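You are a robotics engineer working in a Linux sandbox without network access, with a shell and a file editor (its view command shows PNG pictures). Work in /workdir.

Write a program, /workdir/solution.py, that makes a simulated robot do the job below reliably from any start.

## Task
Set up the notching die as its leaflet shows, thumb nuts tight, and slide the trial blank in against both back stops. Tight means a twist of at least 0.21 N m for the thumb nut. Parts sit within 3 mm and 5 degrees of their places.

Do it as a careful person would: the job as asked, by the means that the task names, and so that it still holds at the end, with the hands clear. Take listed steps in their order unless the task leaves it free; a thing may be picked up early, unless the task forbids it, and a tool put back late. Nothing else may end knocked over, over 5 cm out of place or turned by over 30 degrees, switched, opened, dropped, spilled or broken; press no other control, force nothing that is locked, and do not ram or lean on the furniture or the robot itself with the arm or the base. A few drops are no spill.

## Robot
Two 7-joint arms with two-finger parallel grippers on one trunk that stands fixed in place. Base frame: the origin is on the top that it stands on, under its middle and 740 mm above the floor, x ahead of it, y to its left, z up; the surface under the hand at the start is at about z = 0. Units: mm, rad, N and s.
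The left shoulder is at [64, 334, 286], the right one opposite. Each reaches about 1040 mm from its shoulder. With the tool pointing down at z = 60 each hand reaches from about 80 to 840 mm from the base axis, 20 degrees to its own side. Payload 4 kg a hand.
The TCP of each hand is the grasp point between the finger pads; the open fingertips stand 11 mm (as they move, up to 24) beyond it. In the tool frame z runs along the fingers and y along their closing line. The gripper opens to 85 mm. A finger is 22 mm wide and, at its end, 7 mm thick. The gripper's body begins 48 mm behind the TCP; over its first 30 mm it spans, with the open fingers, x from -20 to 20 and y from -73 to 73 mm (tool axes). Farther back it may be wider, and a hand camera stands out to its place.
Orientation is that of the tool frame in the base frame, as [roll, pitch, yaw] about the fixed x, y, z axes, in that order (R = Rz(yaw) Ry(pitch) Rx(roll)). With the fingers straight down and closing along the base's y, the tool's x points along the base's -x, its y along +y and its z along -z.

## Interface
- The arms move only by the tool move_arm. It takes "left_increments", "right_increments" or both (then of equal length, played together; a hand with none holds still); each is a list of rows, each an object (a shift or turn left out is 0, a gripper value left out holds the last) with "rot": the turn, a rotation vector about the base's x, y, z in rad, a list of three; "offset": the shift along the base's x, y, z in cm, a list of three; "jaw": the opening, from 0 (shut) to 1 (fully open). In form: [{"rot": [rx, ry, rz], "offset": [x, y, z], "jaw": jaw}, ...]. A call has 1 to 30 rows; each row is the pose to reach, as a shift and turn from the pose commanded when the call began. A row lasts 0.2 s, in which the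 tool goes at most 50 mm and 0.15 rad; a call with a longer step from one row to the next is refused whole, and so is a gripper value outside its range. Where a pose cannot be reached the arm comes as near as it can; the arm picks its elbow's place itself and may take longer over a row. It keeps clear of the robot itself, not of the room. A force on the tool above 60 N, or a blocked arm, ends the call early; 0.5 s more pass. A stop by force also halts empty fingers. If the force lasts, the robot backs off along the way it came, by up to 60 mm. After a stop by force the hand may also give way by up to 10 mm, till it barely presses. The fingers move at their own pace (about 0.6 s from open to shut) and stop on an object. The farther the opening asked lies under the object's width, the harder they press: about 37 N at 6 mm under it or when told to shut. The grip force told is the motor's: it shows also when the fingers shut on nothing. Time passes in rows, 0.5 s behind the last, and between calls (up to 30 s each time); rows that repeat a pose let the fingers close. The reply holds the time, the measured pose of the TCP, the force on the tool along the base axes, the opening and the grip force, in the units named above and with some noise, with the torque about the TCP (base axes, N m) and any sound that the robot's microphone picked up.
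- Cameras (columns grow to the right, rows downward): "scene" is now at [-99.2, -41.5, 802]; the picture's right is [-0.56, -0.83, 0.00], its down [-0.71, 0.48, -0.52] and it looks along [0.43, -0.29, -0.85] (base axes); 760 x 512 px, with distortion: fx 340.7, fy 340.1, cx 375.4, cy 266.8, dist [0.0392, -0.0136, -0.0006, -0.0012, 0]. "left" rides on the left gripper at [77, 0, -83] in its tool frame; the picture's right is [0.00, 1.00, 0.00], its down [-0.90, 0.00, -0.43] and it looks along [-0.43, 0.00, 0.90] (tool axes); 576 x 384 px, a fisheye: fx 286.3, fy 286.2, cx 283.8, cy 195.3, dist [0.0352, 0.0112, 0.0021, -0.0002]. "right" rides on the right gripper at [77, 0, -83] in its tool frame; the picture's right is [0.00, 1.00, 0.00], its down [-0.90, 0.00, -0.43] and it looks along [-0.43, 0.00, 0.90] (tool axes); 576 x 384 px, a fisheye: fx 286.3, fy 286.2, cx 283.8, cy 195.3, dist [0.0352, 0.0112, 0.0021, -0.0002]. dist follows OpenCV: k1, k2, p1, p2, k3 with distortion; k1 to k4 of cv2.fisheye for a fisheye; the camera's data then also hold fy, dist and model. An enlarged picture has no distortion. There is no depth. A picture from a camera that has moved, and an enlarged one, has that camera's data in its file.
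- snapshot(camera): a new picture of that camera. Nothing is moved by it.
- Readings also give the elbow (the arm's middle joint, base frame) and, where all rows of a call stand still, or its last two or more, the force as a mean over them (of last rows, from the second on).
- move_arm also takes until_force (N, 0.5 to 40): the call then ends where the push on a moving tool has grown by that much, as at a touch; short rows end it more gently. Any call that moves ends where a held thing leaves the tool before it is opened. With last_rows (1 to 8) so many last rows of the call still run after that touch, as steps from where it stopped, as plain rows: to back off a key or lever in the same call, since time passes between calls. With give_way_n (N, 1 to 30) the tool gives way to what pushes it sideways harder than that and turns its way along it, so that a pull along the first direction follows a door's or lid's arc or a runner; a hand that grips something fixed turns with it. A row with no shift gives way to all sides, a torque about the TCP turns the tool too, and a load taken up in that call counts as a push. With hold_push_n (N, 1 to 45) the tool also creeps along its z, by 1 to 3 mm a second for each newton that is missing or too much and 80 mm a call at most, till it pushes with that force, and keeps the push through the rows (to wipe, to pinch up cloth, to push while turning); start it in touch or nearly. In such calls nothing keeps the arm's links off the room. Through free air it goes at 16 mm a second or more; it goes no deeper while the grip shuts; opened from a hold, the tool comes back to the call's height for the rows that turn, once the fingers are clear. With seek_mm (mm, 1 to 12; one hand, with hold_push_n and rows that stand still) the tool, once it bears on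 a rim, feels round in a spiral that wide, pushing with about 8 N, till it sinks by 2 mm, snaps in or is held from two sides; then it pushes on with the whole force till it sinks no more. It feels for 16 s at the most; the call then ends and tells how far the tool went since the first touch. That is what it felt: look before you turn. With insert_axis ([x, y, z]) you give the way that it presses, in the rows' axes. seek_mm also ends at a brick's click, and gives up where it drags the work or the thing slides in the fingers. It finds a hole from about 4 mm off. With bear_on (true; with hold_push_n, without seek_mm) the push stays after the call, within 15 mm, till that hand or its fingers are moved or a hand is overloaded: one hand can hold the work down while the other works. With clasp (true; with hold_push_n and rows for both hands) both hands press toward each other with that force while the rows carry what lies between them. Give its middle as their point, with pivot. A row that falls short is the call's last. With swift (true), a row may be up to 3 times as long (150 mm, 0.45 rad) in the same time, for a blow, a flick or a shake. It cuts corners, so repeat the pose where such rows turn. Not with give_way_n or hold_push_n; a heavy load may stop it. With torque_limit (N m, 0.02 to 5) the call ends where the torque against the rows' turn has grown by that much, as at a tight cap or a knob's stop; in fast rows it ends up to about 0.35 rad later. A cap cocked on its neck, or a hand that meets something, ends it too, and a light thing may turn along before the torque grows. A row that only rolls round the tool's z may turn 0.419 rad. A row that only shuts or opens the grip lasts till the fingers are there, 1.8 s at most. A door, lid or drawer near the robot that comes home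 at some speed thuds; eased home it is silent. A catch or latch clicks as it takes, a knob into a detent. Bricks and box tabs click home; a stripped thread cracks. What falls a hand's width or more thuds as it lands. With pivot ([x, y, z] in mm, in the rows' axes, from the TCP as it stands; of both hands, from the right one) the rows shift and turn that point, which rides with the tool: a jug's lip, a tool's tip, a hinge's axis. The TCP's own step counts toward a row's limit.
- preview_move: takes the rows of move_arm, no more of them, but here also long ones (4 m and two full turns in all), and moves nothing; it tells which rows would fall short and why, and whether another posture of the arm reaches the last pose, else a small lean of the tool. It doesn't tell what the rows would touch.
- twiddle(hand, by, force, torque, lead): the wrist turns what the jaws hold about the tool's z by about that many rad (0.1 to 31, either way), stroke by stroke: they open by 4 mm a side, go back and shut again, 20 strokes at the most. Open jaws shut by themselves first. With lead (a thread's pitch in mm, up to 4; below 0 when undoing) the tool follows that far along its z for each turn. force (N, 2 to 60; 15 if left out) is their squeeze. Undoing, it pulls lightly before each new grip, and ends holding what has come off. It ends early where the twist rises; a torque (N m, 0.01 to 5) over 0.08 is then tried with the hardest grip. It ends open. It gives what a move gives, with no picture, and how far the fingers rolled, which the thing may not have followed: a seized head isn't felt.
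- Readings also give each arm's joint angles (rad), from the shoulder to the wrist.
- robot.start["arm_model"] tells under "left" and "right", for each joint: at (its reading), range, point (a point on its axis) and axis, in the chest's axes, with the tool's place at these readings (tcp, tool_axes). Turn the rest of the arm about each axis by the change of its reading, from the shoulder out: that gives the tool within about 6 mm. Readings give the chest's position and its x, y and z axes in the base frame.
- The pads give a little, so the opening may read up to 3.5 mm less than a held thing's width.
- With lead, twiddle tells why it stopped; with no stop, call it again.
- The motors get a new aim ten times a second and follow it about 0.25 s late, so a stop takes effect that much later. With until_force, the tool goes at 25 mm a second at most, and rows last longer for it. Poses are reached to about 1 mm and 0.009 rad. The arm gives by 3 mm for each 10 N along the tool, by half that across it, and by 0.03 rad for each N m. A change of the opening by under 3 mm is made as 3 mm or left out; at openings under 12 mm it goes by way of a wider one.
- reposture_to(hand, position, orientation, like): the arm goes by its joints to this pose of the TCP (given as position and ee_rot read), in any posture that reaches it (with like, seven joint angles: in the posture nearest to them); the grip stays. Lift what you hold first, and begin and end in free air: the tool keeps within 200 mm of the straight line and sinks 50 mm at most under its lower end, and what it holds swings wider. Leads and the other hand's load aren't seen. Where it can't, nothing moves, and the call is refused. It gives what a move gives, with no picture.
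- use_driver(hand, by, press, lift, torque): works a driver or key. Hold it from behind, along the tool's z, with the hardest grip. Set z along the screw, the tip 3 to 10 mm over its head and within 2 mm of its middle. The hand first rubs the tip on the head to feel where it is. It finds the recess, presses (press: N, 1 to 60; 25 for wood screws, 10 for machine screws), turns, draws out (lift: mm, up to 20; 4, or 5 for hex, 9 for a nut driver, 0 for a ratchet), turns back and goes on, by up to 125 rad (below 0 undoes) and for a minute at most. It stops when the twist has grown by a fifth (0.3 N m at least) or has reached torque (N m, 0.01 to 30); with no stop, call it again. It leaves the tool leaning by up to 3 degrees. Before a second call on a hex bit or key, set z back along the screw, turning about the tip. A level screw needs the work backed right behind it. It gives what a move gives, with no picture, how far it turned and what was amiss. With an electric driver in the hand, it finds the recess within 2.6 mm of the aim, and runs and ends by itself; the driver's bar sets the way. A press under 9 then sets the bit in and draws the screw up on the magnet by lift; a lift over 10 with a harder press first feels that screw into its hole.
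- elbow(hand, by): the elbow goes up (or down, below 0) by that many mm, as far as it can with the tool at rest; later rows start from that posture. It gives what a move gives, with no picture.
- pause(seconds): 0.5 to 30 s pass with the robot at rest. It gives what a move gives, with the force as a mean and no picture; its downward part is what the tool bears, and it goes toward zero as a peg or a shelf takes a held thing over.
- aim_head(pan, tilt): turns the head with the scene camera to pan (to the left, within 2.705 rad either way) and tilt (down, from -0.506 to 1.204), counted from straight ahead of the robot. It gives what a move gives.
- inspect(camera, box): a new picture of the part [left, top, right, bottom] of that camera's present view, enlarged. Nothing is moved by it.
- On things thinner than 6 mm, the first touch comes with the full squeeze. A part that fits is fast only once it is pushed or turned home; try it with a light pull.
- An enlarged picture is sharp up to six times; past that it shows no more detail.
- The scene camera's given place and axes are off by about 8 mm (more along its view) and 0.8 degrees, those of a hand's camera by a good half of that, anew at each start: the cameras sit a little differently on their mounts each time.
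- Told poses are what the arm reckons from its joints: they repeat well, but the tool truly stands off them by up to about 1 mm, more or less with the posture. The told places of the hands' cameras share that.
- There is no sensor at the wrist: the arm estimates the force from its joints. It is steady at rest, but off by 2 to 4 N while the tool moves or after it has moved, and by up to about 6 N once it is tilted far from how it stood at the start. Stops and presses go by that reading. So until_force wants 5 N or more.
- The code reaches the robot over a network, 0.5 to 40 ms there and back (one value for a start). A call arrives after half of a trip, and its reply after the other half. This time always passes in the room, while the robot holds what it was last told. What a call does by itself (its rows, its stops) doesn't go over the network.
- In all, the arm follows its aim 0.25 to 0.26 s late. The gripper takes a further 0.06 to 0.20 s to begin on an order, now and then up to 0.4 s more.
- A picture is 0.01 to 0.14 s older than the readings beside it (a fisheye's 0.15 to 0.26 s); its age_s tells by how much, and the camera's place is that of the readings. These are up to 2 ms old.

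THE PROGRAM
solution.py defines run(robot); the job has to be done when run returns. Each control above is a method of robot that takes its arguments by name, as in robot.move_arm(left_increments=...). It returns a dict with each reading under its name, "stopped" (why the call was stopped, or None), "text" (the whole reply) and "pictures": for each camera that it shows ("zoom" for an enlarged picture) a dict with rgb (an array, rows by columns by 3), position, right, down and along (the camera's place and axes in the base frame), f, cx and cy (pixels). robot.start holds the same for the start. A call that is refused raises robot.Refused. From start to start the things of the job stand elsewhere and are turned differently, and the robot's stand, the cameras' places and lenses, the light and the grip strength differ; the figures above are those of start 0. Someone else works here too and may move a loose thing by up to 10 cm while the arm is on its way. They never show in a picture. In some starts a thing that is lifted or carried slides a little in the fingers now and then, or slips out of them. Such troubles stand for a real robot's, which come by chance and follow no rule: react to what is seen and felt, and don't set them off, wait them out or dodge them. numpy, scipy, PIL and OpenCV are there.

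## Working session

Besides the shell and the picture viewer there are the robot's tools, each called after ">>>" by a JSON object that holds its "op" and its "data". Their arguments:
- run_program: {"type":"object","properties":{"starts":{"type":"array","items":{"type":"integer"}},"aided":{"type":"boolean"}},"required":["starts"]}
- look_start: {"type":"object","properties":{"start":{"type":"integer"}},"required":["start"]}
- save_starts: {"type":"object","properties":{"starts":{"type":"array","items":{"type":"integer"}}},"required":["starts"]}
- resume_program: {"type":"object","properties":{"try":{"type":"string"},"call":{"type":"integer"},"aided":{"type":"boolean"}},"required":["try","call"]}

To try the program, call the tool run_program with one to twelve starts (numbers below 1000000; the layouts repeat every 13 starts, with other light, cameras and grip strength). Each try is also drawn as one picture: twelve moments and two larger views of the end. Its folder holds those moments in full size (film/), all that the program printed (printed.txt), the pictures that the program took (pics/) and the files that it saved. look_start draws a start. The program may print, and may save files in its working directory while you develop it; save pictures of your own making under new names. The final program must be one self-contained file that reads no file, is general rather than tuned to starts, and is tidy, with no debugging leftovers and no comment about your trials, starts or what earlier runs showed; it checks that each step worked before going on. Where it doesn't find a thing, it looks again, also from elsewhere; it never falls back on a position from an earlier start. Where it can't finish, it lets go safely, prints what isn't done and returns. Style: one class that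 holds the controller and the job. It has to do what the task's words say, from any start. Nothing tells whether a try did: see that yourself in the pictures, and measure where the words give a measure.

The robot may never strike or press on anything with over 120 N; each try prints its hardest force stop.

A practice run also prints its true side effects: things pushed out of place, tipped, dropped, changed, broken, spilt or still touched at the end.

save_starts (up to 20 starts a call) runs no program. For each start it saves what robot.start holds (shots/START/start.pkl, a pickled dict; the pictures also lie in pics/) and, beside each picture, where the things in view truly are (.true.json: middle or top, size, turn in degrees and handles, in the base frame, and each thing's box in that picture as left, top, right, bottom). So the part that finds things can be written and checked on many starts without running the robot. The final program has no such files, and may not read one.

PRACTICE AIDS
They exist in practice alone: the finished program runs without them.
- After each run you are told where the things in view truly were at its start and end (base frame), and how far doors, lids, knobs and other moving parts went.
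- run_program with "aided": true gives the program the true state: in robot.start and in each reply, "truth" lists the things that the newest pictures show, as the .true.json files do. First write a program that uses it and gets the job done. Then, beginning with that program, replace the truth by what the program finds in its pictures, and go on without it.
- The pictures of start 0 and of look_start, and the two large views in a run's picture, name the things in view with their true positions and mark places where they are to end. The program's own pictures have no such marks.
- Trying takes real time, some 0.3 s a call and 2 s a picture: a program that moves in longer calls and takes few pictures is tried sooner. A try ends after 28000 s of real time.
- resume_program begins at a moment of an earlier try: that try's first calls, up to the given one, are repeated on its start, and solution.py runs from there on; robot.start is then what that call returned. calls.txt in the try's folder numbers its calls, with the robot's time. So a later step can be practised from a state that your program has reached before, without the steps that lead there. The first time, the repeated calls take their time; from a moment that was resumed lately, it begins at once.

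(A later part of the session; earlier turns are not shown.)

```bash
cd /workdir && cat dev/p2c_job.py && sed -n 1,305p dev/p3_cls.py
```

```text
# ---------------------------------------------------------------------------- the leaflet's steps

GAUGE_TOP = PLATE_TOP + SHAPES["gauge"].size[2]
STRIPPER_TOP = GAUGE_TOP + SHAPES["stripper"].size[2]
THREAD = 7.5
STEPS = {
    "insert": [shift(x, side * (PIN_Y - 11.5), SHOE_TOP) @ turn(Z, side * np.pi / 2)
               for x in (PIN_X, -PIN_X) for side in (1, -1)],
    "stop": [shift(STOP_X, side * STOP_Y, PLATE_TOP - SHANK) for side in (1, -1)],
    "gauge": [shift(0, side * PIN_Y, PLATE_TOP) for side in (1, -1)],
    "stripper": [turn(Z, yaw) @ shift(0, PIN_Y - 10, GAUGE_TOP) for yaw in (0, np.pi)],
    "nut": [shift(0, side * PIN_Y, STRIPPER_TOP + THREAD) for side in (1, -1)],
}
ALIKE = {"insert": [0], "stripper": [0], "gauge": [0, np.pi], "nut": YAWS, "stop": YAWS}
FREE_ABOVE = {"insert": PIN_TOP, "stop": PLATE_TOP, "gauge": STUD_TOP, "stripper": STUD_TOP, "nut": STUD_TOP}
TILTS = np.radians([0, 15, -15, 28, -28, 40, -40, 50, -50])
TIP_GAP = 1.6


def footing(kind, pose):
    """A frame in the middle of a thing's main body: z is square to the side that it rests on, x lies along it."""
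    axes, middle = pose[:3, :3].T, SHAPES[kind].bodies[-1].middle
    up = abs(axes[:, 2]).argmax()
    x, z = axes[int(up == 0)], axes[up] * np.sign(axes[up, 2])
    if kind in ROUND and lying(pose):
        x, z, middle = axes[2], Z - axes[2] * axes[2, 2], SHAPES[kind].middle
    frame = shift(*moved(pose, middle))
    frame[:3, :3] = np.transpose([x, np.cross(z, x), z]) / (1, np.linalg.norm(z), np.linalg.norm(z))
    return frame


def holds(kind, pose, size):
    """Where the fingers may close on a thing: a cost, a turn and a shift in its footing, and the width."""
    if kind in ROUND and lying(pose):
        head = 10 if kind == "stop" else 2.5
        return ([(0, angle, head * np.cos(angle), size[1]) for angle in (0, np.pi)]
                + [(1, side * np.pi / 2, 0, SHAPES[kind].size[2]) for side in (1, -1)])
    if kind in ROUND:
        aside = product(np.r_[YAWS, YAWS + np.pi / 12], (6, -6) if pose[2, 2] > 0 else ())
        return [(0, angle, 0, size[1]) for angle in YAWS] + [(0.9, angle, x, size[1]) for angle, x in aside]
    offsets = (0, 10, -10) if kind == "insert" else (0, 14, -14, 28, -28, 42, -42)
    lengthwise = [(1, side * np.pi / 2, 0, size[0]) for side in (1, -1) if size[0] < 60]
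    return [(abs(x) / 20, angle, x, size[1]) for x in offsets for angle in (0, np.pi)] + lengthwise


def grasps(kind, pose, tilts=TILTS):
    """Ways to pinch a resting thing: a cost, the tool's pose in the thing's frame, and the width.

    A tumbled thing is taken slantwise, with the pads short of the side that it is to rest on next.
    """
    frame, found = footing(kind, pose), []
    corners = [body.corners for body in placed(SHAPES[kind].bodies, inverse(frame) @ pose)]
    whole, size = np.vstack(corners), np.ptp(corners[-1], axis=0)
    low = max(whole[:, 2].min() + TIP_GAP, -size[2] / 2 - 1)
    if kind == "stop" and pose[2, 2] > 0.7:
        low = max(-size[2] / 2, HOLDER_TOP + 0.4 - frame[2, 3]) + TIP_GAP
    tumbled = pose[2, 2] < (-0.7 if kind == "stop" else 0.7)
    for (cost, angle, x, width), tilt in product(holds(kind, pose, size), tilts):
        facing = turn(Y, tilt) @ DOWN
        pad = moved(facing, list(product(np.linspace(-11, 11, 23), [0], fingertip(width) - np.arange(38))))
        height, ahead = low - pad[:, 2].min(), -np.sign(tilt)
        x -= pad[pad[:, 2] + height < size[2] / 2, 0].mean()
        if tumbled and abs(tilt) > 0.6:
            reach = (ahead * whole @ turn(Z, angle)[:3, 0]).max()
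            x = ahead * (reach - TIP_GAP - (ahead * pad[:, 0]).max())
        grip = inverse(pose) @ frame @ turn(Z, angle) @ shift(x, 0, height) @ facing
        found.append((cost + 2 * tilt ** 2, grip, width))
    return sorted(found, key=lambda grasp: grasp[0])


def cargo(kind, grip):
    """Points of a held thing in the tool's frame."""
    return moved(inverse(grip), SHAPES[kind].edges[::2, :3])


def seating(kind, seat, grip, width):
    """The tool pose that brings a held thing onto a seat, or as near as the fingertips allow."""
    tips = moved(seat @ grip, [(x, 0, fingertip(width)) for x in (-11, 11)])[:, 2].min()
    ground = seat[2, 3] + SHANK * (kind == "stop") if on_die(seat) else 0
    return shift(z=max(0, ground + 1 - tips)) @ seat @ grip


def on_die(seat):
    return seat[2, 3] > SHOE_TOP - 5


def placings(kind, grip, width, seats):
    """The number and pose of each seat on which a held thing can be set from above, and the tool's pose there."""
    for (index, seat), yaw in product(enumerate(seats), ALIKE[kind]):
        seat = seat @ turn(Z, yaw)
        if seat[2] @ grip[:, 2] < -0.5:
            tool = seating(kind, seat, grip, width)
            if tool[2, 3] - seat[2] @ grip[:, 3] < (7 if kind == "stop" and on_die(seat) else 1.5):
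                yield index, seat, tool


def misplaced(kind, pose, seat):
    """How far a thing is from a seat, in mm and rad, leaving out turns that change nothing."""
    length, angle = apart(pose, seat)
    return length, np.arccos(min(1, pose[:3, 2] @ seat[:3, 2])) if kind in ROUND else angle


def pressings(kind, pose):
    """Ways to set the fingertips on top of a resting thing: a cost, the tool's pose and its opening."""
    size, body, found = SHAPES[kind].size, placed(SHAPES[kind].bodies, pose)[-1], []
    roof, long, frame = body.planes[body.planes[:, 2] > 0.1], size[0] > 60, turn(Z, heading(pose[:3, 0]))
    spots = product((0, 0.15, -0.15, 0.3, -0.3), (0, 0.25, -0.25)) if kind not in ROUND else [(0, 0)]
    for (x, y), yaw, tilt in product(spots, YAWS, TILTS[[0, 3, 4, 7, 8]] * 0.9):
        spot = (body.middle + moved(frame, size * (x, y, 0)))[:2]
        top = (-(roof[:, :2] @ spot + roof[:, 3]) / roof[:, 2]).min()
        opening = 30 * int(long and abs(np.sin(yaw)) > 0.99)
        tip = shift(-11 * np.sign(tilt), 0, -fingertip(opening))
        tool = shift(*spot, top) @ frame @ turn(Z, yaw) @ turn(Y, tilt) @ DOWN @ tip
        found.append((3 * abs(x) + 2 * abs(y) + abs(tilt) + 0.6 * (long and not opening), tool, opening))
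    return sorted(found, key=lambda pressing: pressing[0])


# ---------------------------------------------------------------------------- the blank

STAND = shift(15, 0, -STAND_TOP)
HOME = shift(z=PLATE_TOP)
LEAVE_OPENING, HANDING_OPENING = 26, 44
HANDING_COST = 4.0
BRINK = 22
PAD = np.array(list(product((-11, -5, 0, 5, 11), [0], fingertip(1) - np.arange(0, 38, 3))))


def level(x, y, z, yaw, roll):
    """The pose of a level tool that closes upright, with its shut fingertips at a point."""
    return shift(x, y, z + 0.5) @ turn(Z, yaw) @ turn(Y, np.pi / 2) @ turn(Z, roll) @ shift(z=-fingertip(1))


def on_stand(pose):
    return abs(pose[2, 3] - STAND_TOP) < 3 and pose[2, 2] > 0.999


def off_stand(stand, tool):
    """How far a level tool's pads are from the stand's sides."""
    return (abs(moved(inverse(stand) @ tool, PAD)[:, :2]) - SHAPES["stand"].size[:2] / 2).max(1).min()


def ledge_tools(stand):
    """Level tool poses all round the stand, with the lower finger as near to it as is safe."""
    for yaw, aside, roll in product(np.arange(48) * np.pi / 24, range(-70, 71, 14), (np.pi / 2, -np.pi / 2)):
        tool = stand @ turn(Z, yaw) @ level(-130, aside, STAND_TOP, 0, roll)
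        for _ in range(8):
            tool = tool @ shift(z=off_stand(stand, tool) - 6)
        if off_stand(stand, tool) < 7:
            yield tool


def pitched(stand, flat, gap):
    """A level tool pose, tipped about the stand's far corner until the gripper is a gap above the bench.

    Also gives the opening with which the lower finger then passes under the blank, or None.
    """
    corners = moved(stand, SHAPES["stand"].bodies[0].corners)
    pivot = shift(*corners[(corners @ (flat[:3, 2] + Z)).argmax()])
    for pitch in np.arange(0.08, 0.4, 0.015):
        tool = pivot @ turn(np.cross(Z, flat[:3, 2]), pitch) @ inverse(pivot) @ flat
        opening = 4 * int((tool[2, 3] - flat[2, 3]) / 2) + 10
        if opening < OPEN and moved(tool, gripper(opening).points)[:, 2].min() > gap:
            return tool, opening
    return flat, None


def bite(grip):
    """The share of the pads that lies on the blank."""
    return (abs(moved(grip, PAD)[:, :2]) < SHAPES["blank"].size[:2] / 2).all(1).mean()


def pinch_cost(grip):
    """How poor a hold on the blank's faces is: infinite if it is too shallow, or the blank is in the way."""
    if not 0.38 < bite(grip) < 0.95:
        return np.inf
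    points = cargo("blank", grip)
    gap = min((points @ body.planes[:, :3].T + body.planes[:, 3]).max(1).min() for body in gripper(48).bodies)
    return 2 * max(0, 0.7 - bite(grip)) + np.linalg.norm(grip[:2, 3]) / 100 if gap > 6 else np.inf


@lru_cache(maxsize=None)
def rim_grips():
    """Grips all round the blank."""
    grips = []
    for yaw, aside, share in product(np.arange(24) * np.pi / 12, range(-75, 76, 25), (0.5, 0.68)):
        grip = next((grip for grip in (turn(Z, yaw) @ level(x, aside, 0, 0, np.pi / 2) for x in range(-100, 0, 2))
                     if bite(grip) > share), None)
        if grip is not None and pinch_cost(grip) < np.inf:
            grips += [grip, grip @ turn(Z, np.pi)]
    return grips


def from_behind(grip):
    """A grip on the blank, which is alike when turned end for end, as one on its trailing half."""
    return turn(Z, np.pi * (grip[0, 3] > 0)) @ grip


def edge_grips():
    """Grips on the blank's trailing edge, each with its cost, the best first."""
    grips = [level(-34, y, 0, yaw * np.pi / 12, roll)
             for y, yaw, roll in product(range(-56, 57, 14), range(-3, 4), (np.pi / 2, -np.pi / 2))]
    costs = np.array([pinch_cost(grip) + abs(grip[1, 2]) / 2 for grip in grips])
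    return [(costs[k], grips[k]) for k in costs.argsort() if costs[k] < np.inf]


def feeding(x, z):
    """The blank's pose in the die's frame, nose down a little, with its leading edge at x and z."""
    return shift(x, 0, z) @ turn(Y, 0.06) @ shift(-SHAPES["blank"].size[0] / 2)


def withdrawn(tool, grip, up=Z):
    """The pose of a tool after it has drawn back clear of the blank, whose face looks up."""
    for length in range(44, 200, 8):
        points = moved(grip @ shift(z=-length), gripper(HANDING_OPENING).points)
        if (abs(points[:, :2]) - SHAPES["blank"].size[:2] / 2).max(1).min() > 16:
            break
    return shift(*-length * (tool[:3, 2] - up * (up @ tool[:3, 2]))) @ tool


def pushings():
    """Ways to set the sides of the shut fingers against the edge of the blank at home: a cost and the tool's pose."""
    for side, lean, yaw in product(TILTS[:5], TILTS[:7], (0, np.pi)):
        contact = shift(-SHAPES["blank"].size[0] / 2 - 11 / np.cos(lean), 0, PLATE_TOP)
        facing = turn(X, side) @ turn(Y, lean) @ turn(Z, yaw) @ DOWN
        yield 3 * side ** 2 + lean ** 2 + (lean > 0), contact @ facing @ shift(z=15 - fingertip(0))


# ---------------------------------------------------------------------------- controller and job

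AIR = 16.0
STRIDE = np.array([1, 1, 1, 1, 1, 1, 0.5])
ROUNDS, TRIES = 40, 10
DRAG_FORCE = 28
TWIST, TIGHT = 0.35, 0.26
PLACES = np.array([(-200, -330), (120, -330), (120, 0), (120, 330), (-200, 330), (-200, 0)])
MOUNT_ERROR = np.array([4, 4, 7, 0.007, 0.007, 0.007])
DIE_BODIES = len(SHAPES["die"].bodies)
LEAFLET_WIDTH, WORK_WIDTH = 420, 1240


def loose_thing(kind, pose, match, doubt):
    """A part as it was sighted; failed lists the tool poses in which it was tried before."""
    return SimpleNamespace(kind=kind, pose=pose, match=match, doubt=doubt, loose=True, failed=[])


def tried(thing, tool):
    """How often a thing was reached for in about this way."""
    return sum(sum(np.divide(apart(tool, failed), (15, 0.25))) < 1 for failed in thing.failed)


class DieSetter:
    """Finds the die and its parts and puts them together, with whichever arm suits each step.

    A step that did not work raises RuntimeError and is tried again; LookupError ends the job.
    """

    def __init__(self, robot):
        self.robot, self.readings = robot, dict(robot.start)
        chest, axes = np.array(self.readings["chest position"]), np.array(self.readings["chest axes"])
        self.shoulder = {}
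        for hand in HANDS:
            foot, hinge = self.readings["arm_model"][hand]["point"][:2]
            self.shoulder[hand] = chest + np.array([foot[0], foot[1], hinge[2]]) @ axes
        self.mishaps = (RuntimeError, robot.Refused)
        self.mount = {}
        self.offset = {hand: np.zeros(3) for hand in HANDS}
        self.refused = {hand: [] for hand in HANDS}
        self.dead_ends = {hand: [] for hand in HANDS}
        self.active = None
        self.die = None
        self.things = []
        self.mistakes = []
        self.last_seen = {}
        self.fallen = set()
        self.eyes = []
        self.load = None
        self.stand = None
        self.fed = False
        self.undone = [f"setting the {kind}s" for kind in STEPS] + ["tightening the nuts", "sliding the blank in"]
        self.mat = np.zeros(GRID.shape[:2], bool)
        self.stuff = np.zeros(GRID.shape[:2], bool)
        self.barred = np.zeros(GRID.shape[:2], bool)
        self.map_obstacles()

    # ------------------------------------------------------------------ readings and plain moves

    def command(self, control, **arguments):
        """Calls one of the robot's controls; returns why it was stopped, or None."""
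        self.readings.update(getattr(self.robot, control)(**arguments))
        stopped = self.readings["stopped"]
        if self.load and ("left the tool" in (stopped or "") or not self.holding(self.load)):
            raise RuntimeError(f"the {self.load.thing.kind} slipped")
        return stopped

    def tool(self, hand):
        spin = Rotation.from_euler("xyz", self.readings[f"{hand}_ee_rot"]).as_rotvec()
        return shift(*(self.readings[f"{hand}_position"] + self.offset[hand])) @ turn(spin)

    def joints(self, hand):
        return SIGNS[hand] * self.readings[f"{hand}_joint angles"]

    def opening(self, hand):
        return int(np.clip(round(self.readings[f"{hand}_opening"]), 0, OPEN))

    def carries(self, hand):
        return self.load is not None and self.load.hand == hand

    def nearer_hand(self, pose=None):
        """The hand whose arm stands nearer to a pose, by default to the die."""
        place = (self.die if pose is None else pose)[:3, 3]
        return min(HANDS, key=lambda hand: np.linalg.norm(self.shoulder[hand] - place))

    def rows(self, hand, poses, opening=None):
        start, rows = self.tool(hand), []
        for pose in poses:
            vector = difference(start, pose)
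            rows.append({"offset": (vector[:3] / 10).tolist(), "rot": vector[3:].tolist()})
            if opening is not None:
                rows[-1]["jaw"] = float(opening / OPEN)
        return {f"{hand}_increments": rows}

    def follow(self, hand, poses, step=48.0, rest=0, opening=None, **options):
        """Leads the tool through poses, at most step mm a row; returns why it was stopped."""
        poses = list(poses) + [poses[-1]] * rest
        while poses:
            path = [self.tool(hand)]
            for pose in poses:
                start, vector = path[-1], difference(path[-1], pose)
                length, angle = apart(start, pose)
                count = int(max(length / step, angle / 0.14)) + 1
                path += [advanced(start, vector * k / count) for k in range(1, count + 1)]
            stopped = self.command("move_arm", **self.rows(hand, path[1:22], opening), **options)
            if stopped:
                return stopped
            if apart(self.tool(hand), path[:22][-1])[0] > 25:
                return "the arm fell short"
            poses = path[22:]
        return None

    def move(self, hand, *poses, **options):
        """Like follow, for free air, where nothing may stop the tool.

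        Rows count from the commanded pose, which lies beyond the tool's while that presses on
        something. What is left over from such a start is made up for.
        """
        stopped = self.follow(hand, poses, **options)
        if not stopped and apart(self.tool(hand), poses[-1])[0] > 2.5:
            stopped = self.follow(hand, poses[-1:], **options)
        length, angle = apart(self.tool(hand), poses[-1])
        if stopped or length > 4 or angle > 0.05:
            raise RuntimeError(f"the {hand} hand did not get through: {stopped or 'it fell short'}")

    def reposture(self, hand, joints):
        """Goes to a posture by the joints; returns False if the robot refuses to."""
        tool = forward(self.shoulder[hand], joints)[2]
        angles = Rotation.from_matrix(tool[:3, :3]).as_euler("xyz")
        try:
            stopped = self.command("reposture_to", hand=hand, position=(tool[:3, 3] - self.offset[hand]).tolist(),
                                   orientation=angles.tolist(), like=(SIGNS[hand] * joints).tolist())
        except self.robot.Refused:
            return False
        if stopped:
            raise RuntimeError(f"the {hand} arm did not get through: {stopped}")
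        return True

    # ------------------------------------------------------------------ keeping clear

    def map_obstacles(self):
        """Reads from the bench map its near edge, the wall, and distances from clutter, bulky things and leaflets."""
        x, middle = GRID[..., 0], 330 if self.die is None else self.die[0, 3]
        unknown = ~largest(broad(self.mat | footprint(self.bodies(), 12), 26))
        self.leaflets = np.logical_or.accumulate(broad(unknown & (x > middle + 110), 56), axis=0) | self.barred
        bulky = broad(unknown & (x > middle - 100), 56)
        fall = self.mat[:-5].mean(1) - self.mat[5:].mean(1)
        self.wall = max(middle + 340, x[(fall * (x[5:, 0] > middle + 340)).argmax(), 0])
        self.edge = x[2 + (fall * (x[5:, 0] < 0)).argmin(), 0]
        self.barriers = [(distance_to(self.stuff & (x > self.edge + 12)) - CELL / 2, HOLDER_TOP, 0),
                         (distance_to(bulky), 110, 0), (distance_to(self.leaflets) - 10, 275, 0.3)]

    def bar_leaflets(self):
        """Notes for good where the leaflets stand, since their print may pass for the mat in a close picture."""
        x, y = (GRID - self.die[:2, 3]).transpose(2, 0, 1)
        depth = (self.leaflets & (x < 340) & (abs(y) < LEAFLET_WIDTH)).mean(0)
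        middle = y[0, ndimage.uniform_filter1d(depth, int(LEAFLET_WIDTH / CELL)).argmax()]
        filled = ndimage.maximum_filter1d(self.leaflets, int(200 / CELL), axis=1)
        self.barred = filled & (abs(y - middle) < LEAFLET_WIDTH / 2) | self.leaflets & (abs(y) > WORK_WIDTH / 2 - 100)
        self.things = [thing for thing in self.things if self.in_bounds(thing.pose)]
        self.map_obstacles()

    def in_bounds(self, pose):
        """Whether a part of the job could lie there."""
        return abs(pose[1, 3] - self.die[1, 3]) < WORK_WIDTH / 2 and not self.barred[cells(pose[:3, 3])]

    def bodies(self, without=None):
        """The solid bodies of the die and of all known things that are not in a hand."""
        found = [] if self.die is None else placed(SHAPES["die"].bodies, self.die)
        for thing in self.things:
            if thing is not without and not (self.load and thing is self.load.thing):
                found += placed(SHAPES[thing.kind].bodies, thing.pose)
        return found

    def canopies(self, without):
        """The pose of the blank while it overhangs its stand, so that nothing can be lifted from under it."""
        return [blank.pose for blank in self.loose("blank")
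                if on_stand(blank.pose) and blank is not without and not (self.load and blank is self.load.thing)]

    def surroundings(self, hand, without=None, other=None):
        """What an arm has to keep clear of. The other arm is in a given posture, holds something, or is parked."""
        mate, bodies = HANDS[hand == "left"], self.bodies(without)
        for pose in self.canopies(without):
            bodies.append(prism(moved(pose, SHAPES["blank"].bodies[0].corners)[:, :2], 0, STAND_TOP))
        if other is None and self.carries(mate):
            other = self.joints(mate)
            bodies += placed(SHAPES[self.load.thing.kind].bodies, self.tool(mate) @ inverse(self.load.grip))
        joints = self.parked(mate) if other is None else other
        tool = forward(self.shoulder[mate], joints)[2]
        robot = TRUNK + links(self.shoulder[mate], joints)
        robot.append((moved(tool, (20, 0, -110)), moved(tool, (0, 0, -50)), 85))
        return SimpleNamespace(bodies=bodies, robot=robot)

    def room(self, hand, joints, around, opening, load=None, floor=None):
        """The least gap that a posture leaves, less a reserve for the arm and for the robot itself.

        load holds points of a carried thing in the tool frame; floor is the height to stay above.
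        """
        tool = forward(self.shoulder[hand], joints)[2]
        column, upper, fore, wrist = links(self.shoulder[hand], joints)
        local = gripper(opening).points[::1 if floor is None else 3]
        local = local if load is None else np.vstack([local, load])
        arm = np.vstack([np.linspace(start, end, 8) for start, end, _ in (fore, wrist)])
        points = np.vstack([moved(tool, local), arm])
        radii = np.r_[np.zeros(len(local)), np.full(len(arm), fore[2])]
        gaps = np.maximum(points[:, 2], self.edge - points[:, 0])
        gaps[:len(local)] += np.where(local[:, 2] < -30, -3, 99)
        if floor is not None:
            gaps = np.minimum(gaps, points[:, 2] - floor)
        gaps = np.minimum(gaps, self.wall - 10 - points[:, 0])
        for distance, height, lean in self.barriers:
            beside = distance[cells(points - lean * points[:, 2:] * X)]
            gaps = np.minimum(gaps, np.maximum(beside, points[:, 2] - height))
        low, high = points.min(0), points.max(0)
        for body in around.bodies:
            if np.linalg.norm(body.middle.clip(low, high) - body.middle) < body.reach + 75:
                gaps = np.minimum(gaps, (points @ body.planes[:, :3].T + body.planes[:, 3]).max(1))
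        gaps[len(local):] -= 10
        for start, end, radius in around.robot + [column]:
            gaps = np.minimum(gaps, segment_distance(points, start, end) - radius - 12)
        own = np.r_[:len(local), len(local) + 10:len(points)]
        gaps[own] = np.minimum(gaps[own], segment_distance(points[own], *upper[:2]) - upper[2] - 12)
        return (gaps - radii).min()

    def nearest(self, hand, tool, joints):
        """The posture for a tool pose that lies nearest to a given one, or None if it is far."""
        options = postures(self.shoulder[hand], tool)
        best = min(options, key=lambda q: np.linalg.norm(q - joints), default=None)
        return best if best is not None and abs(best - joints).max() < 1.2 else None

    def route(self, hand, start, goal, around, opening, load, effort=1500):
        """Postures that lead to a goal through free air when the joints go straight between them, or None."""
        def room(joints):
            return self.room(hand, joints, around, opening, load, floor=30)

        def free(joints):
            return (allowed(joints, 0.03) and all(abs(joints - q).max() > 0.2 for q in self.refused[hand])
                    and room(joints) >= min(air, *(gap - 2 + air * np.linalg.norm(joints - q) for q, gap in ends)))

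        ends, air, hints = [(joints, room(joints)) for joints in (start, goal)], AIR, []
        for joints in (start, goal):
            lifted = joints
            for rise in (60, 140, 220, 300):
                lifted = self.nearest(hand, shift(z=rise) @ forward(self.shoulder[hand], joints)[2], lifted)
                if lifted is None:
                    break
                hints.append(lifted)
            for lean, bend in ((0.1, 1.6), (-0.3, 1.75)):
                hints += [np.r_[joints[0], lean, 0, bend, wrist] for wrist in
                          (joints[4:], *((0, np.pi - lean - bend, roll) for roll in (start[6], goal[6])))]
        chain = shortest([start, goal] + list(filter(free, hints)), free)
        for air in (AIR, AIR / 2):
            chain = chain or explored(start, goal, hints, free, effort // 2)
        return chain

    def access(self, hand, joints, around, opening, load):
        """A cost for the way from a posture out to the parked one; infinite if none is found."""
        outside = np.r_[self.parked(hand)[:6], joints[6]]
        for cost, effort in ((0, 0), (2.5, 300)):
            if self.route(hand, joints, outside, around, opening, load, effort):
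                return cost
        return np.inf

    def travel(self, hand, goal, opening=None):
        """Takes an arm to a posture through free air, once the other arm is out of the way."""
        if not self.carries(HANDS[hand == "left"]):
            self.park(HANDS[hand == "left"])
        self.go(hand, goal, opening)

    def go(self, hand, goal, opening=None):
        """Takes an arm to a posture, by another way wherever the robot refuses one."""
        mate, self.active = HANDS[hand == "left"], hand
        load = cargo(self.load.thing.kind, self.load.grip) if self.carries(hand) else None
        around = self.surroundings(hand, other=None if self.carries(mate) else self.joints(mate))
        self.refused[hand].clear()
        for stride in (1.3, 0.5, 0.5, 0.3, 0.3):
            route = self.route(hand, self.joints(hand), goal, around, self.opening(hand), load)
            if route is None:
                break
            steps = [joints for start, end in zip(route, route[1:]) for joints in
                     np.linspace(start, end, int((abs(end - start) * STRIDE).max() / stride) + 2)[1:]]
            refused = next((joints for joints in steps if not self.reposture(hand, joints)), None)
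            if refused is None or abs(self.joints(hand) - goal).max() < 0.35:
                return self.move(hand, forward(self.shoulder[hand], goal)[2], rest=1, opening=opening)
            if stride < 1 and min(abs(refused - end).max() for end in (goal, self.joints(hand))) > 0.25:
                self.refused[hand].append(refused)
        self.dead_ends[hand].append(goal)
        raise RuntimeError(f"the {hand} arm finds no free way")

    def shunned(self, hand, joints):
        """A cost for postures like those to which no way was found before."""
        return 3 * sum(abs(joints - end).max() < 0.4 for end in self.dead_ends[hand])

    def parked(self, hand):
        """The posture of an arm that is turned aside, high above the bench."""
        side = np.sign(self.shoulder[hand][1])
        return np.array([1.65 * side, 0.08, 0, 1.64, 0, 1.42, self.joints(hand)[6].clip(-2.5, 2.5)])

    def park(self, hand):
        if abs(self.joints(hand) - self.parked(hand)).max() > 0.25:
            self.go(hand, self.parked(hand))

    # ------------------------------------------------------------------ looking
```

```bash
cd /workdir && sed -n 305,655p dev/p3_cls.py
```

```text
    # ------------------------------------------------------------------ looking

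    def picture(self, camera, box):
        self.command("inspect", camera=camera, box=[int(edge) for edge in box])
        view = make_view(self.readings["pictures"]["zoom"], self.mount.get(camera, np.eye(4)))
        robot = TRUNK[:3] + [link for hand in HANDS for link in links(self.shoulder[hand], self.joints(hand))
                             [:2 if hand == camera else 4]]
        view.screens = [rod(start, end, radius + 8) for start, end, radius in robot]
        for hand in HANDS:
            if hand == camera:
                tool = view.told @ inverse(CAMERA)
                self.offset[hand] = tool[:3, 3] - self.readings[f"{hand}_position"]
            view.screens += placed(gripper(self.opening(hand)).bodies, self.tool(hand))
        return view

    def look(self, hand, point, half):
        """An enlarged picture from a hand's camera of what lies within half mm of a point."""
        lens = self.robot.start["pictures"][hand]
        size = np.array(lens["rgb"].shape[1::-1])
        local = moved(inverse(self.tool(hand) @ CAMERA @ self.mount.get(hand, np.eye(4))), point)
        aside = np.hypot(*local[:2]) + 1e-6
        centre = (lens["cx"], lens["cy"]) + lens["f"] * np.arctan2(aside, local[2]) * local[:2] / aside
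        reach = min(lens["f"] * np.arctan(half / np.linalg.norm(local)), size[1] / 2)
        centre = centre.clip(reach, size - reach)
        return self.picture(hand, np.r_[centre - reach, centre + reach])

    def look_from_afar(self, point, distance, half, earlier=(), hands=None):
        """Takes a hand to where it has a clear view of a point, unlike the earlier views, and looks."""
        options = []
        for hand, yaw, tilt in product(hands or self.mount, YAWS, (0, 0.3, -0.3, 0.6)):
            upright = turn(Z, yaw) @ turn(Y, tilt) @ DOWN
            sight = moved(upright @ CAMERA @ turn(X, 0.2), (0, 0, distance))
            tool = shift(*(point - sight)) @ upright
            for joints in postures(self.shoulder[hand], tool, [0])[:1]:
                alike = [apart(eye, tool @ CAMERA) for eye in earlier]
                cost = (0.3 * np.linalg.norm(joints - self.joints(hand)) + strain(joints) + abs(tilt)
                        + 2 * (hand != self.active) + self.shunned(hand, joints)
                        + sum(4 * np.exp(-(length / 400) ** 2 - (angle / 1.1) ** 2) for length, angle in alike))
                options.append((cost, hand, joints, moved(tool, CAMERA[:3, 3])))
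        ring = point + np.c_[circle(0, 0, half / 2, 8), np.zeros(8)]
        robot = [rod(*link) for hand in HANDS for link in
                 links(self.shoulder[hand], self.joints(hand))[:4 if self.carries(hand) else 1]]
        robot += [rod(*part) for part in TRUNK[:3]]
        options.sort(key=lambda option: option[0] + 3 * hidden(ring, option[3], robot, 0).mean())
        for _, hand, joints, _ in options:
            if self.room(hand, joints, self.surroundings(hand), int(OPEN), floor=30) > AIR:
                self.travel(hand, joints, OPEN)
                return self.look(hand, point, half)
        raise RuntimeError("no hand can get a view of the place")

    def find_die(self):
        """Finds the die with the head's camera and makes sure of it with a hand's."""
        height, width = self.robot.start["pictures"]["scene"]["rgb"].shape[:2]
        for pan in (None, 0.0, -0.8, 0.8):
            if pan is not None:
                for hand in HANDS:
                    self.park(hand)
                self.command("aim_head", pan=pan, tilt=1.0)
                self.command("pause", seconds=0.5)
            view = self.picture("scene", (0, 0, width, height))
            shown = ~silhouette(view, view.screens, 0)
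            for pose in patches(view, "die", colours(view, shown), shown, 0.28)[:2]:
                if self.calibrate(self.nearer_hand(pose), pose):
                    return True
        raise RuntimeError("the die was not found")

    def calibrate(self, hand, rough):
        """Measures the die and how a hand's camera is mounted, from three sides."""
        earlier, views, poses = [], [], []
        for side in (0, 1, -1, 0, 1, -1):
            distance, half = (310, 240) if side else (420, 330)
            view = self.look_from_afar(moved(rough, (0, 95 * side, SHOE_TOP)), distance, half, earlier, [hand])
            earlier.append(view.eye)
            shown = ~silhouette(view, view.screens, 4)
            found = patches(view, "die", colours(view, shown), shown, 0.45)
            if not found and not views:
                return False
            if found:
                pose, share = align([view], "die", found[0], (5, 5, 3, 0.01, 0.01, 0.04))
                rough = pose if share > 0.7 or not views else rough
                if share > 0.7:
                    views.append(view)
                    poses.append(pose)
            if len(views) == 3:
                break
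        if len(views) < 3:
            return False
        points = SHAPES["die"].edges[::5, :3]

        def misfit(values):
            mount, die = nudge(values[:6]), shift(*values[6:8]) @ turn(Z, values[8])
            errors = [project(view, moved(view.eye @ inverse(view.told @ mount) @ die, points))
                      - project(view, moved(pose, points)) for view, pose in zip(views, poses)]
            kept = (values[6:] - first[6:]) * (30, 30, 9000) * (self.die is not None)
            return np.r_[np.ravel(errors) * 3 / np.sqrt(len(points)), values[:6] / MOUNT_ERROR, kept]

        known = rough if self.die is None else self.die
        first = np.r_[np.zeros(6), known[:2, 3], heading(known[:3, 0])]
        fit = least_squares(misfit, first, x_scale="jac")
        self.mount[hand] = nudge(fit.x[:6])
        self.die = shift(*fit.x[6:8]) @ turn(Z, fit.x[8])
        for view in views:
            view.eye = view.told @ self.mount[hand]
            self.take_in(view)
        return True

    def take_in(self, view):
        """Brings the list of loose things and the bench map up to date with a picture."""
        fixed = placed(SHAPES["die"].bodies, self.die)
        for thing in self.things:
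            if not thing.loose:
                fixed += placed(SHAPES[thing.kind].bodies, thing.pose)
        shown = ~silhouette(view, view.screens, 4) & ~silhouette(view, fixed, 2)
        if shown.mean() < 0.05:
            return
        layers = colours(view, shown)
        seen = overhead(view, shown, 0) > 0.99
        green = seen & (overhead(view, layers["mat"], 0) > 0.5)
        mat = broad(green, 10)
        for thing in [thing for thing in self.things if thing.loose]:
            form, eye = SHAPES[thing.kind], view.eye[:3, 3]
            rays = moved(thing.pose, 0.4 * form.middle + 0.6 * form.edges[:, :3]) - eye
            if mat[cells(eye - rays * eye[2] / np.minimum(rays[:, 2:], -1))].mean() > 0.85:
                self.forget(thing)
        for kind, pose, match in sightings(view, layers, shown, fixed, self.fallen):
            self.note(kind, pose, match, apart(view.eye, pose)[0])
        for thing in self.loose("stop"):
            if seen[cells(thing.pose[:3, 3])] and hollow(view, centre("stop", thing.pose)):
                self.dismiss(thing)
        explained = overhead(view, silhouette(view, self.bodies(), 5), 0) > 0
        self.mat |= mat
        self.stuff |= broad(seen & ~green & ~explained, 6)
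        self.stuff &= ~self.mat & ~footprint(self.bodies(), 4)
        self.map_obstacles()

    def knows(self, thing):
        return any(thing is other for other in self.things)

    def forget(self, thing):
        self.things = [other for other in self.things if other is not thing]
        self.last_seen[thing.kind] = thing.pose[:2, 3]

    def lose(self, thing):
        """Notes that a thing has fallen, and may now lie anyhow."""
        self.forget(thing)
        self.fallen.add(thing.kind)

    def dismiss(self, thing):
        """Strikes off something that was taken for a part by mistake."""
        self.things = [other for other in self.things if other is not thing]
        self.mistakes.append((thing.kind, thing.pose))

    def note(self, kind, pose, match, distance):
        """Lists a sighted thing, unless something at its place was seen better before."""
        doubt = distance / match ** 2
        if not self.in_bounds(pose):
            return
        rivals = [thing for thing in self.things if thing.loose and overlap(thing.kind, thing.pose, kind, pose)]
        if any(overlap(*mistake, kind, pose) for mistake in self.mistakes if distance > 300):
            return
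        for thing in rivals:
            unmoved = np.linalg.norm(centre(thing.kind, thing.pose) - centre(kind, pose)) < 12
            if thing.doubt < doubt and (unmoved or thing.kind != kind):
                return
        same = next((thing for thing in rivals if thing.kind == kind), None)
        for thing in rivals:
            if thing is not same:
                self.forget(thing)
        if same is None:
            self.things.append(loose_thing(kind, pose, match, doubt))
            return
        reversed_ = kind in ("gauge", "blank") and pose[:3, 0] @ same.pose[:3, 0] < 0
        same.pose, same.doubt, same.match = pose @ turn(Z, np.pi * reversed_), doubt, match

    def survey(self, places, distance, kind=None, wanted=99):
        """Looks at places on the bench, from new sides if a kind is sought, till enough of it is known."""
        views = []
        for x, y in places:
            if len(self.loose(kind)) < wanted:
                earlier = self.eyes if kind else ()
                views.append(self.look_from_afar(np.array([x, y, 0]), distance, 300, earlier))
                self.eyes.append(views[-1].eye)
                self.take_in(views[-1])
        return views

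    def seek(self, kind, views):
        """Lists a fallen part that leans on something or lies on top of it, if several pictures agree on it."""
        bodies, colour = self.bodies(), LOOKS[kind].colour
        painted = [(body, "yellow" if body.middle[2] < SHOE_TOP else "pale") for body in bodies[:DIE_BODIES]]
        painted += [(body, LOOKS[thing.kind].colour) for thing in self.things if thing.kind in LOOKS
                    for body in placed(SHAPES[thing.kind].bodies, thing.pose)]
        reliefs, poses = [relief([body for body in bodies if body.reach > least]) for least in (0, 25)], []
        for view in views:
            shown, alike = ~silhouette(view, view.screens, 4), False
            for body, paint in sorted(painted, key=lambda item: item[0].middle[2]):
                alike = np.where(silhouette(view, [body], 2 * (paint == colour)), paint == colour, alike)
            layers = colours(view, shown)
            for raised in (0, 25, 50, 75):
                roughs = filter(self.in_bounds, patches(view, kind, layers, shown & ~alike, 0.35, raised))
                for rough in list(roughs)[:3]:
                    for guess, heights in product(guesses(kind, rough, True), reliefs):
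                        pose = draped(kind, guess, heights)
                        if abs(pose[2, 3] - guess[2, 3] - raised) < 22 and all(
                                sum(np.divide(apart(pose, other), (6, 0.15))) > 1 for other in poses):
                            poses.append(pose)
        fits = [align(views, kind, pose, (4, 4, 2, 0.05, 0.05, 2 * slack(kind, pose)), bodies) for pose in poses]
        fits = [(pose, share) for pose, share in fits if share > 0.7 and all(
            np.linalg.norm(centre(kind, pose) - centre(kind, thing.pose)) > 10
            for thing in self.things if thing.kind == kind)]
        if fits:
            pose, share = max(fits, key=lambda fit: fit[1])
            self.things.append(loose_thing(kind, pose, share, 200))

    def loose(self, kind):
        """The loose things of a kind, the surest first."""
        return sorted((thing for thing in self.things if thing.loose and thing.kind == kind),
                      key=lambda thing: -thing.match)

    def find(self, kind, wanted=1):
        """The loose things of a kind. Looks round the place where one went missing, and all over if none is known."""
        if kind in self.last_seen:
            self.search(kind, self.last_seen.pop(kind), min(wanted, len(self.loose(kind)) + 1))
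        for places, distance in ((PLACES, 400), (0.6 * PLACES, 330), (1.4 * PLACES, 400), (0.8 * PLACES[::-1], 330)):
            self.survey(self.die[:2, 3] + places, distance, kind, 1)
            if not self.loose(kind):
                self.mistakes.clear()
                self.fallen.add(kind)
                self.search(kind, self.die[:2, 3], 1)
        if not self.loose(kind):
            raise LookupError(f"no {kind} was found")
        return self.loose(kind)

    def search(self, kind, place, wanted):
        views = self.survey(3 * [place], 340, kind, wanted)
        if len(self.loose(kind)) < wanted and kind in self.fallen:
            self.seek(kind, views)

    def free_bench(self, thing):
        """The distance of each cell of the bench map from all that is neither bare mat nor that thing."""
        own = footprint(placed(SHAPES[thing.kind].bodies, thing.pose), 14) & ~self.stuff
        gaps = ~broad(~(self.mat | own), 8)
        return distance_to(~gaps | self.stuff | footprint(self.bodies(thing), 0))

    def free_spots(self, thing):
        """Poses in which a thing could rest nearby with room all round; tumbled only if it can be righted from there."""
        kind, around = thing.kind, {hand: self.surroundings(hand, thing) for hand in HANDS}
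        room = self.free_bench(thing) > SHAPES[kind].size.max() / 2 + 35
        room &= (GRID[..., 0] > 230) & (abs(GRID[..., 1] - self.die[1, 3]) < 420)
        for tool in thing.failed:
            room &= np.linalg.norm(GRID - tool[:2, 3], axis=2) > 60
        away, places = np.linalg.norm(GRID - thing.pose[:2, 3], axis=2), []
        while room.any() and len(places) < 6:
            places.append(shift(*GRID[room][away[room].argmin()]))
            room &= np.linalg.norm(GRID - places[-1][:2, 3], axis=2) > 90
        spots = [place @ turn(Z, yaw) for place, yaw in product(places[:3], YAWS[::3])]
        for rest in TUMBLED.get(kind, []):
            if rest[2, 2] > thing.pose[2, 2] - 0.5:
                poses = [place @ turn(Z, yaw) @ rest for place, yaw in product(places, YAWS[::2 if lying(rest) else 12])]
                costs = np.array([self.pinching_cost(kind, pose, around) for pose in poses])
                spots += [poses[k] for k in costs.argsort()[:8] if costs[k] < costs.min() + 1]
        return spots

    # ------------------------------------------------------------------ planning

    def way(self, hand, stations, around):
        """Cost and first posture of a short way through stations (tool pose, opening, load), or None."""
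        for last in postures(self.shoulder[hand], stations[-1][0])[:3]:
            joints, least, effort = last, np.inf, strain(last)
            for tool, opening, load in reversed(stations):
                joints = self.nearest(hand, tool, joints)
                least = -1 if joints is None else min(least, self.room(hand, joints, around, opening, load))
                if least < 0.8:
                    break
            else:
                cost = (effort + strain(joints)) / 3 + 2 * max(0, 1 - least / 9) + self.shunned(hand, joints)
                return SimpleNamespace(cost=cost, joints=joints, last=last, gap=least)
        return None

    def plan_put(self, hand, kind, grip, width, seats, around):
        """The best way to set a held thing on one of the seats, or None."""
        best = None
        for index, seat, tool in placings(kind, grip, width, seats):
            cost = np.arccos(-tool[2, 2].clip(-1, 1)) ** 2 + 6 * (1 - seat[2, 2])
            if best and cost > best.cost:
                continue
            rise = FREE_ABOVE[kind] + 6 - seat[2, 3] if on_die(seat) else 20
            opening = int(width + 8)
            stations = [(shift(z=rise + 45) @ tool, opening, cargo(kind, grip)),
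                        (shift(z=rise) @ tool, opening, None), (shift(z=rise / 2) @ tool, opening, None),
                        (tool, opening, None)]
            way = self.way(hand, stations, around)
            if way:
                way.cost += cost + 0.1 * abs(way.joints[6])
                if best is None or way.cost < best.cost:
                    best = SimpleNamespace(**vars(way), index=index, seat=seat, rise=rise)
        return best

    def ways_out(self, thing, tool):
        """Paths, each with its cost, on which a tool can take a thing up; the empty tool comes the same way.

        A thing that lies by the shoe or by the blank may first have to be drawn out sideways.
        """
        outline = moved(thing.pose, SHAPES[thing.kind].edges[:, :3])
        covers = [(pose, (75, 108)) for pose in self.canopies(thing)] + [(self.die, (120, 175))]
        near = [pose for pose, half in covers if (abs(moved(inverse(pose), outline)[:, :2]) < half).all(1).any()]
        low = outline[:, 2].min()
        rise = 20 + (30 * bool(near) if low < 20 else max(0, STUD_TOP - 14 - low))
        outward = tool[:2, 0] / np.linalg.norm(tool[:2, 0])
        outward *= np.sign(outward @ (thing.pose - (near or [self.die])[0])[:2, 3])
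        for length in (0, 14, 30, 55) if near and low < 20 else (0,):
            drawn = shift(*(length * outward), 0.8 * (length > 0)) @ tool
            lifted = shift(z=rise) @ drawn
            yield length / 60, [tool, drawn, lifted, lifted @ shift(z=-85)]

    def plan_pick(self, thing, seats):
        """The best way to take a thing so that it can be set on one of the seats, or None."""
        best, kind, puts = None, thing.kind, {}
        around = {hand: self.surroundings(hand, thing) for hand in HANDS}
        for (cost, grip, width), hand in product(grasps(kind, thing.pose), self.mount):
            tool, load, ways = thing.pose @ grip, cargo(kind, grip), []
            cost += 1.2 * (hand != self.active) + 3 * tried(thing, tool)
            limit, shut = best.cost if best else np.inf, (tool, int(width), None)
            if cost >= limit or not next(placings(kind, grip, width, seats), None):
                continue
            if not self.way(hand, [(tool, int(width + 8), None), shut], around[hand]):
                continue
            for (effort, path), (extra, spare) in product(self.ways_out(thing, tool), ((0, 18), (0.7, 8))):
                if cost + effort + extra >= min([limit] + [way.cost for way in ways]):
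                    continue
                (_, drawn, lifted, hover), opening = path, int(width + spare)
                aloft = [hover, lifted @ shift(z=-40), lifted @ shift(z=-15), lifted]
                aloft += [] if on_die(thing.pose) else [(lifted + drawn) / 2]
                way = self.way(hand, [(pose, opening, load) for pose in aloft]
                               + [(drawn, opening, None), (tool, opening, None), shut], around[hand])
                if way:
                    way.cost += cost + effort + extra + 3 * max(0, 1 - way.gap / 4)
                    ways.append(SimpleNamespace(**vars(way), thing=thing, hand=hand, grip=grip, width=width,
                                                opening=opening, path=path))
            way = min(ways, key=lambda way: way.cost, default=None)
            if way is None or way.cost >= limit:
                continue
            key = hand, *(inverse(grip)[:, 2:] if kind in ROUND else grip).round(2).flat
            if key not in puts:
                puts[key] = self.plan_put(hand, kind, grip, width, seats, around[hand])
            way.cost += (puts[key].cost if puts[key] else np.inf) + 0.08 * abs(way.joints - self.joints(hand)).max()
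            best = way if way.cost < limit else best
        return best

    # ------------------------------------------------------------------ taking and setting down

    def set_jaws(self, hand, opening):
```

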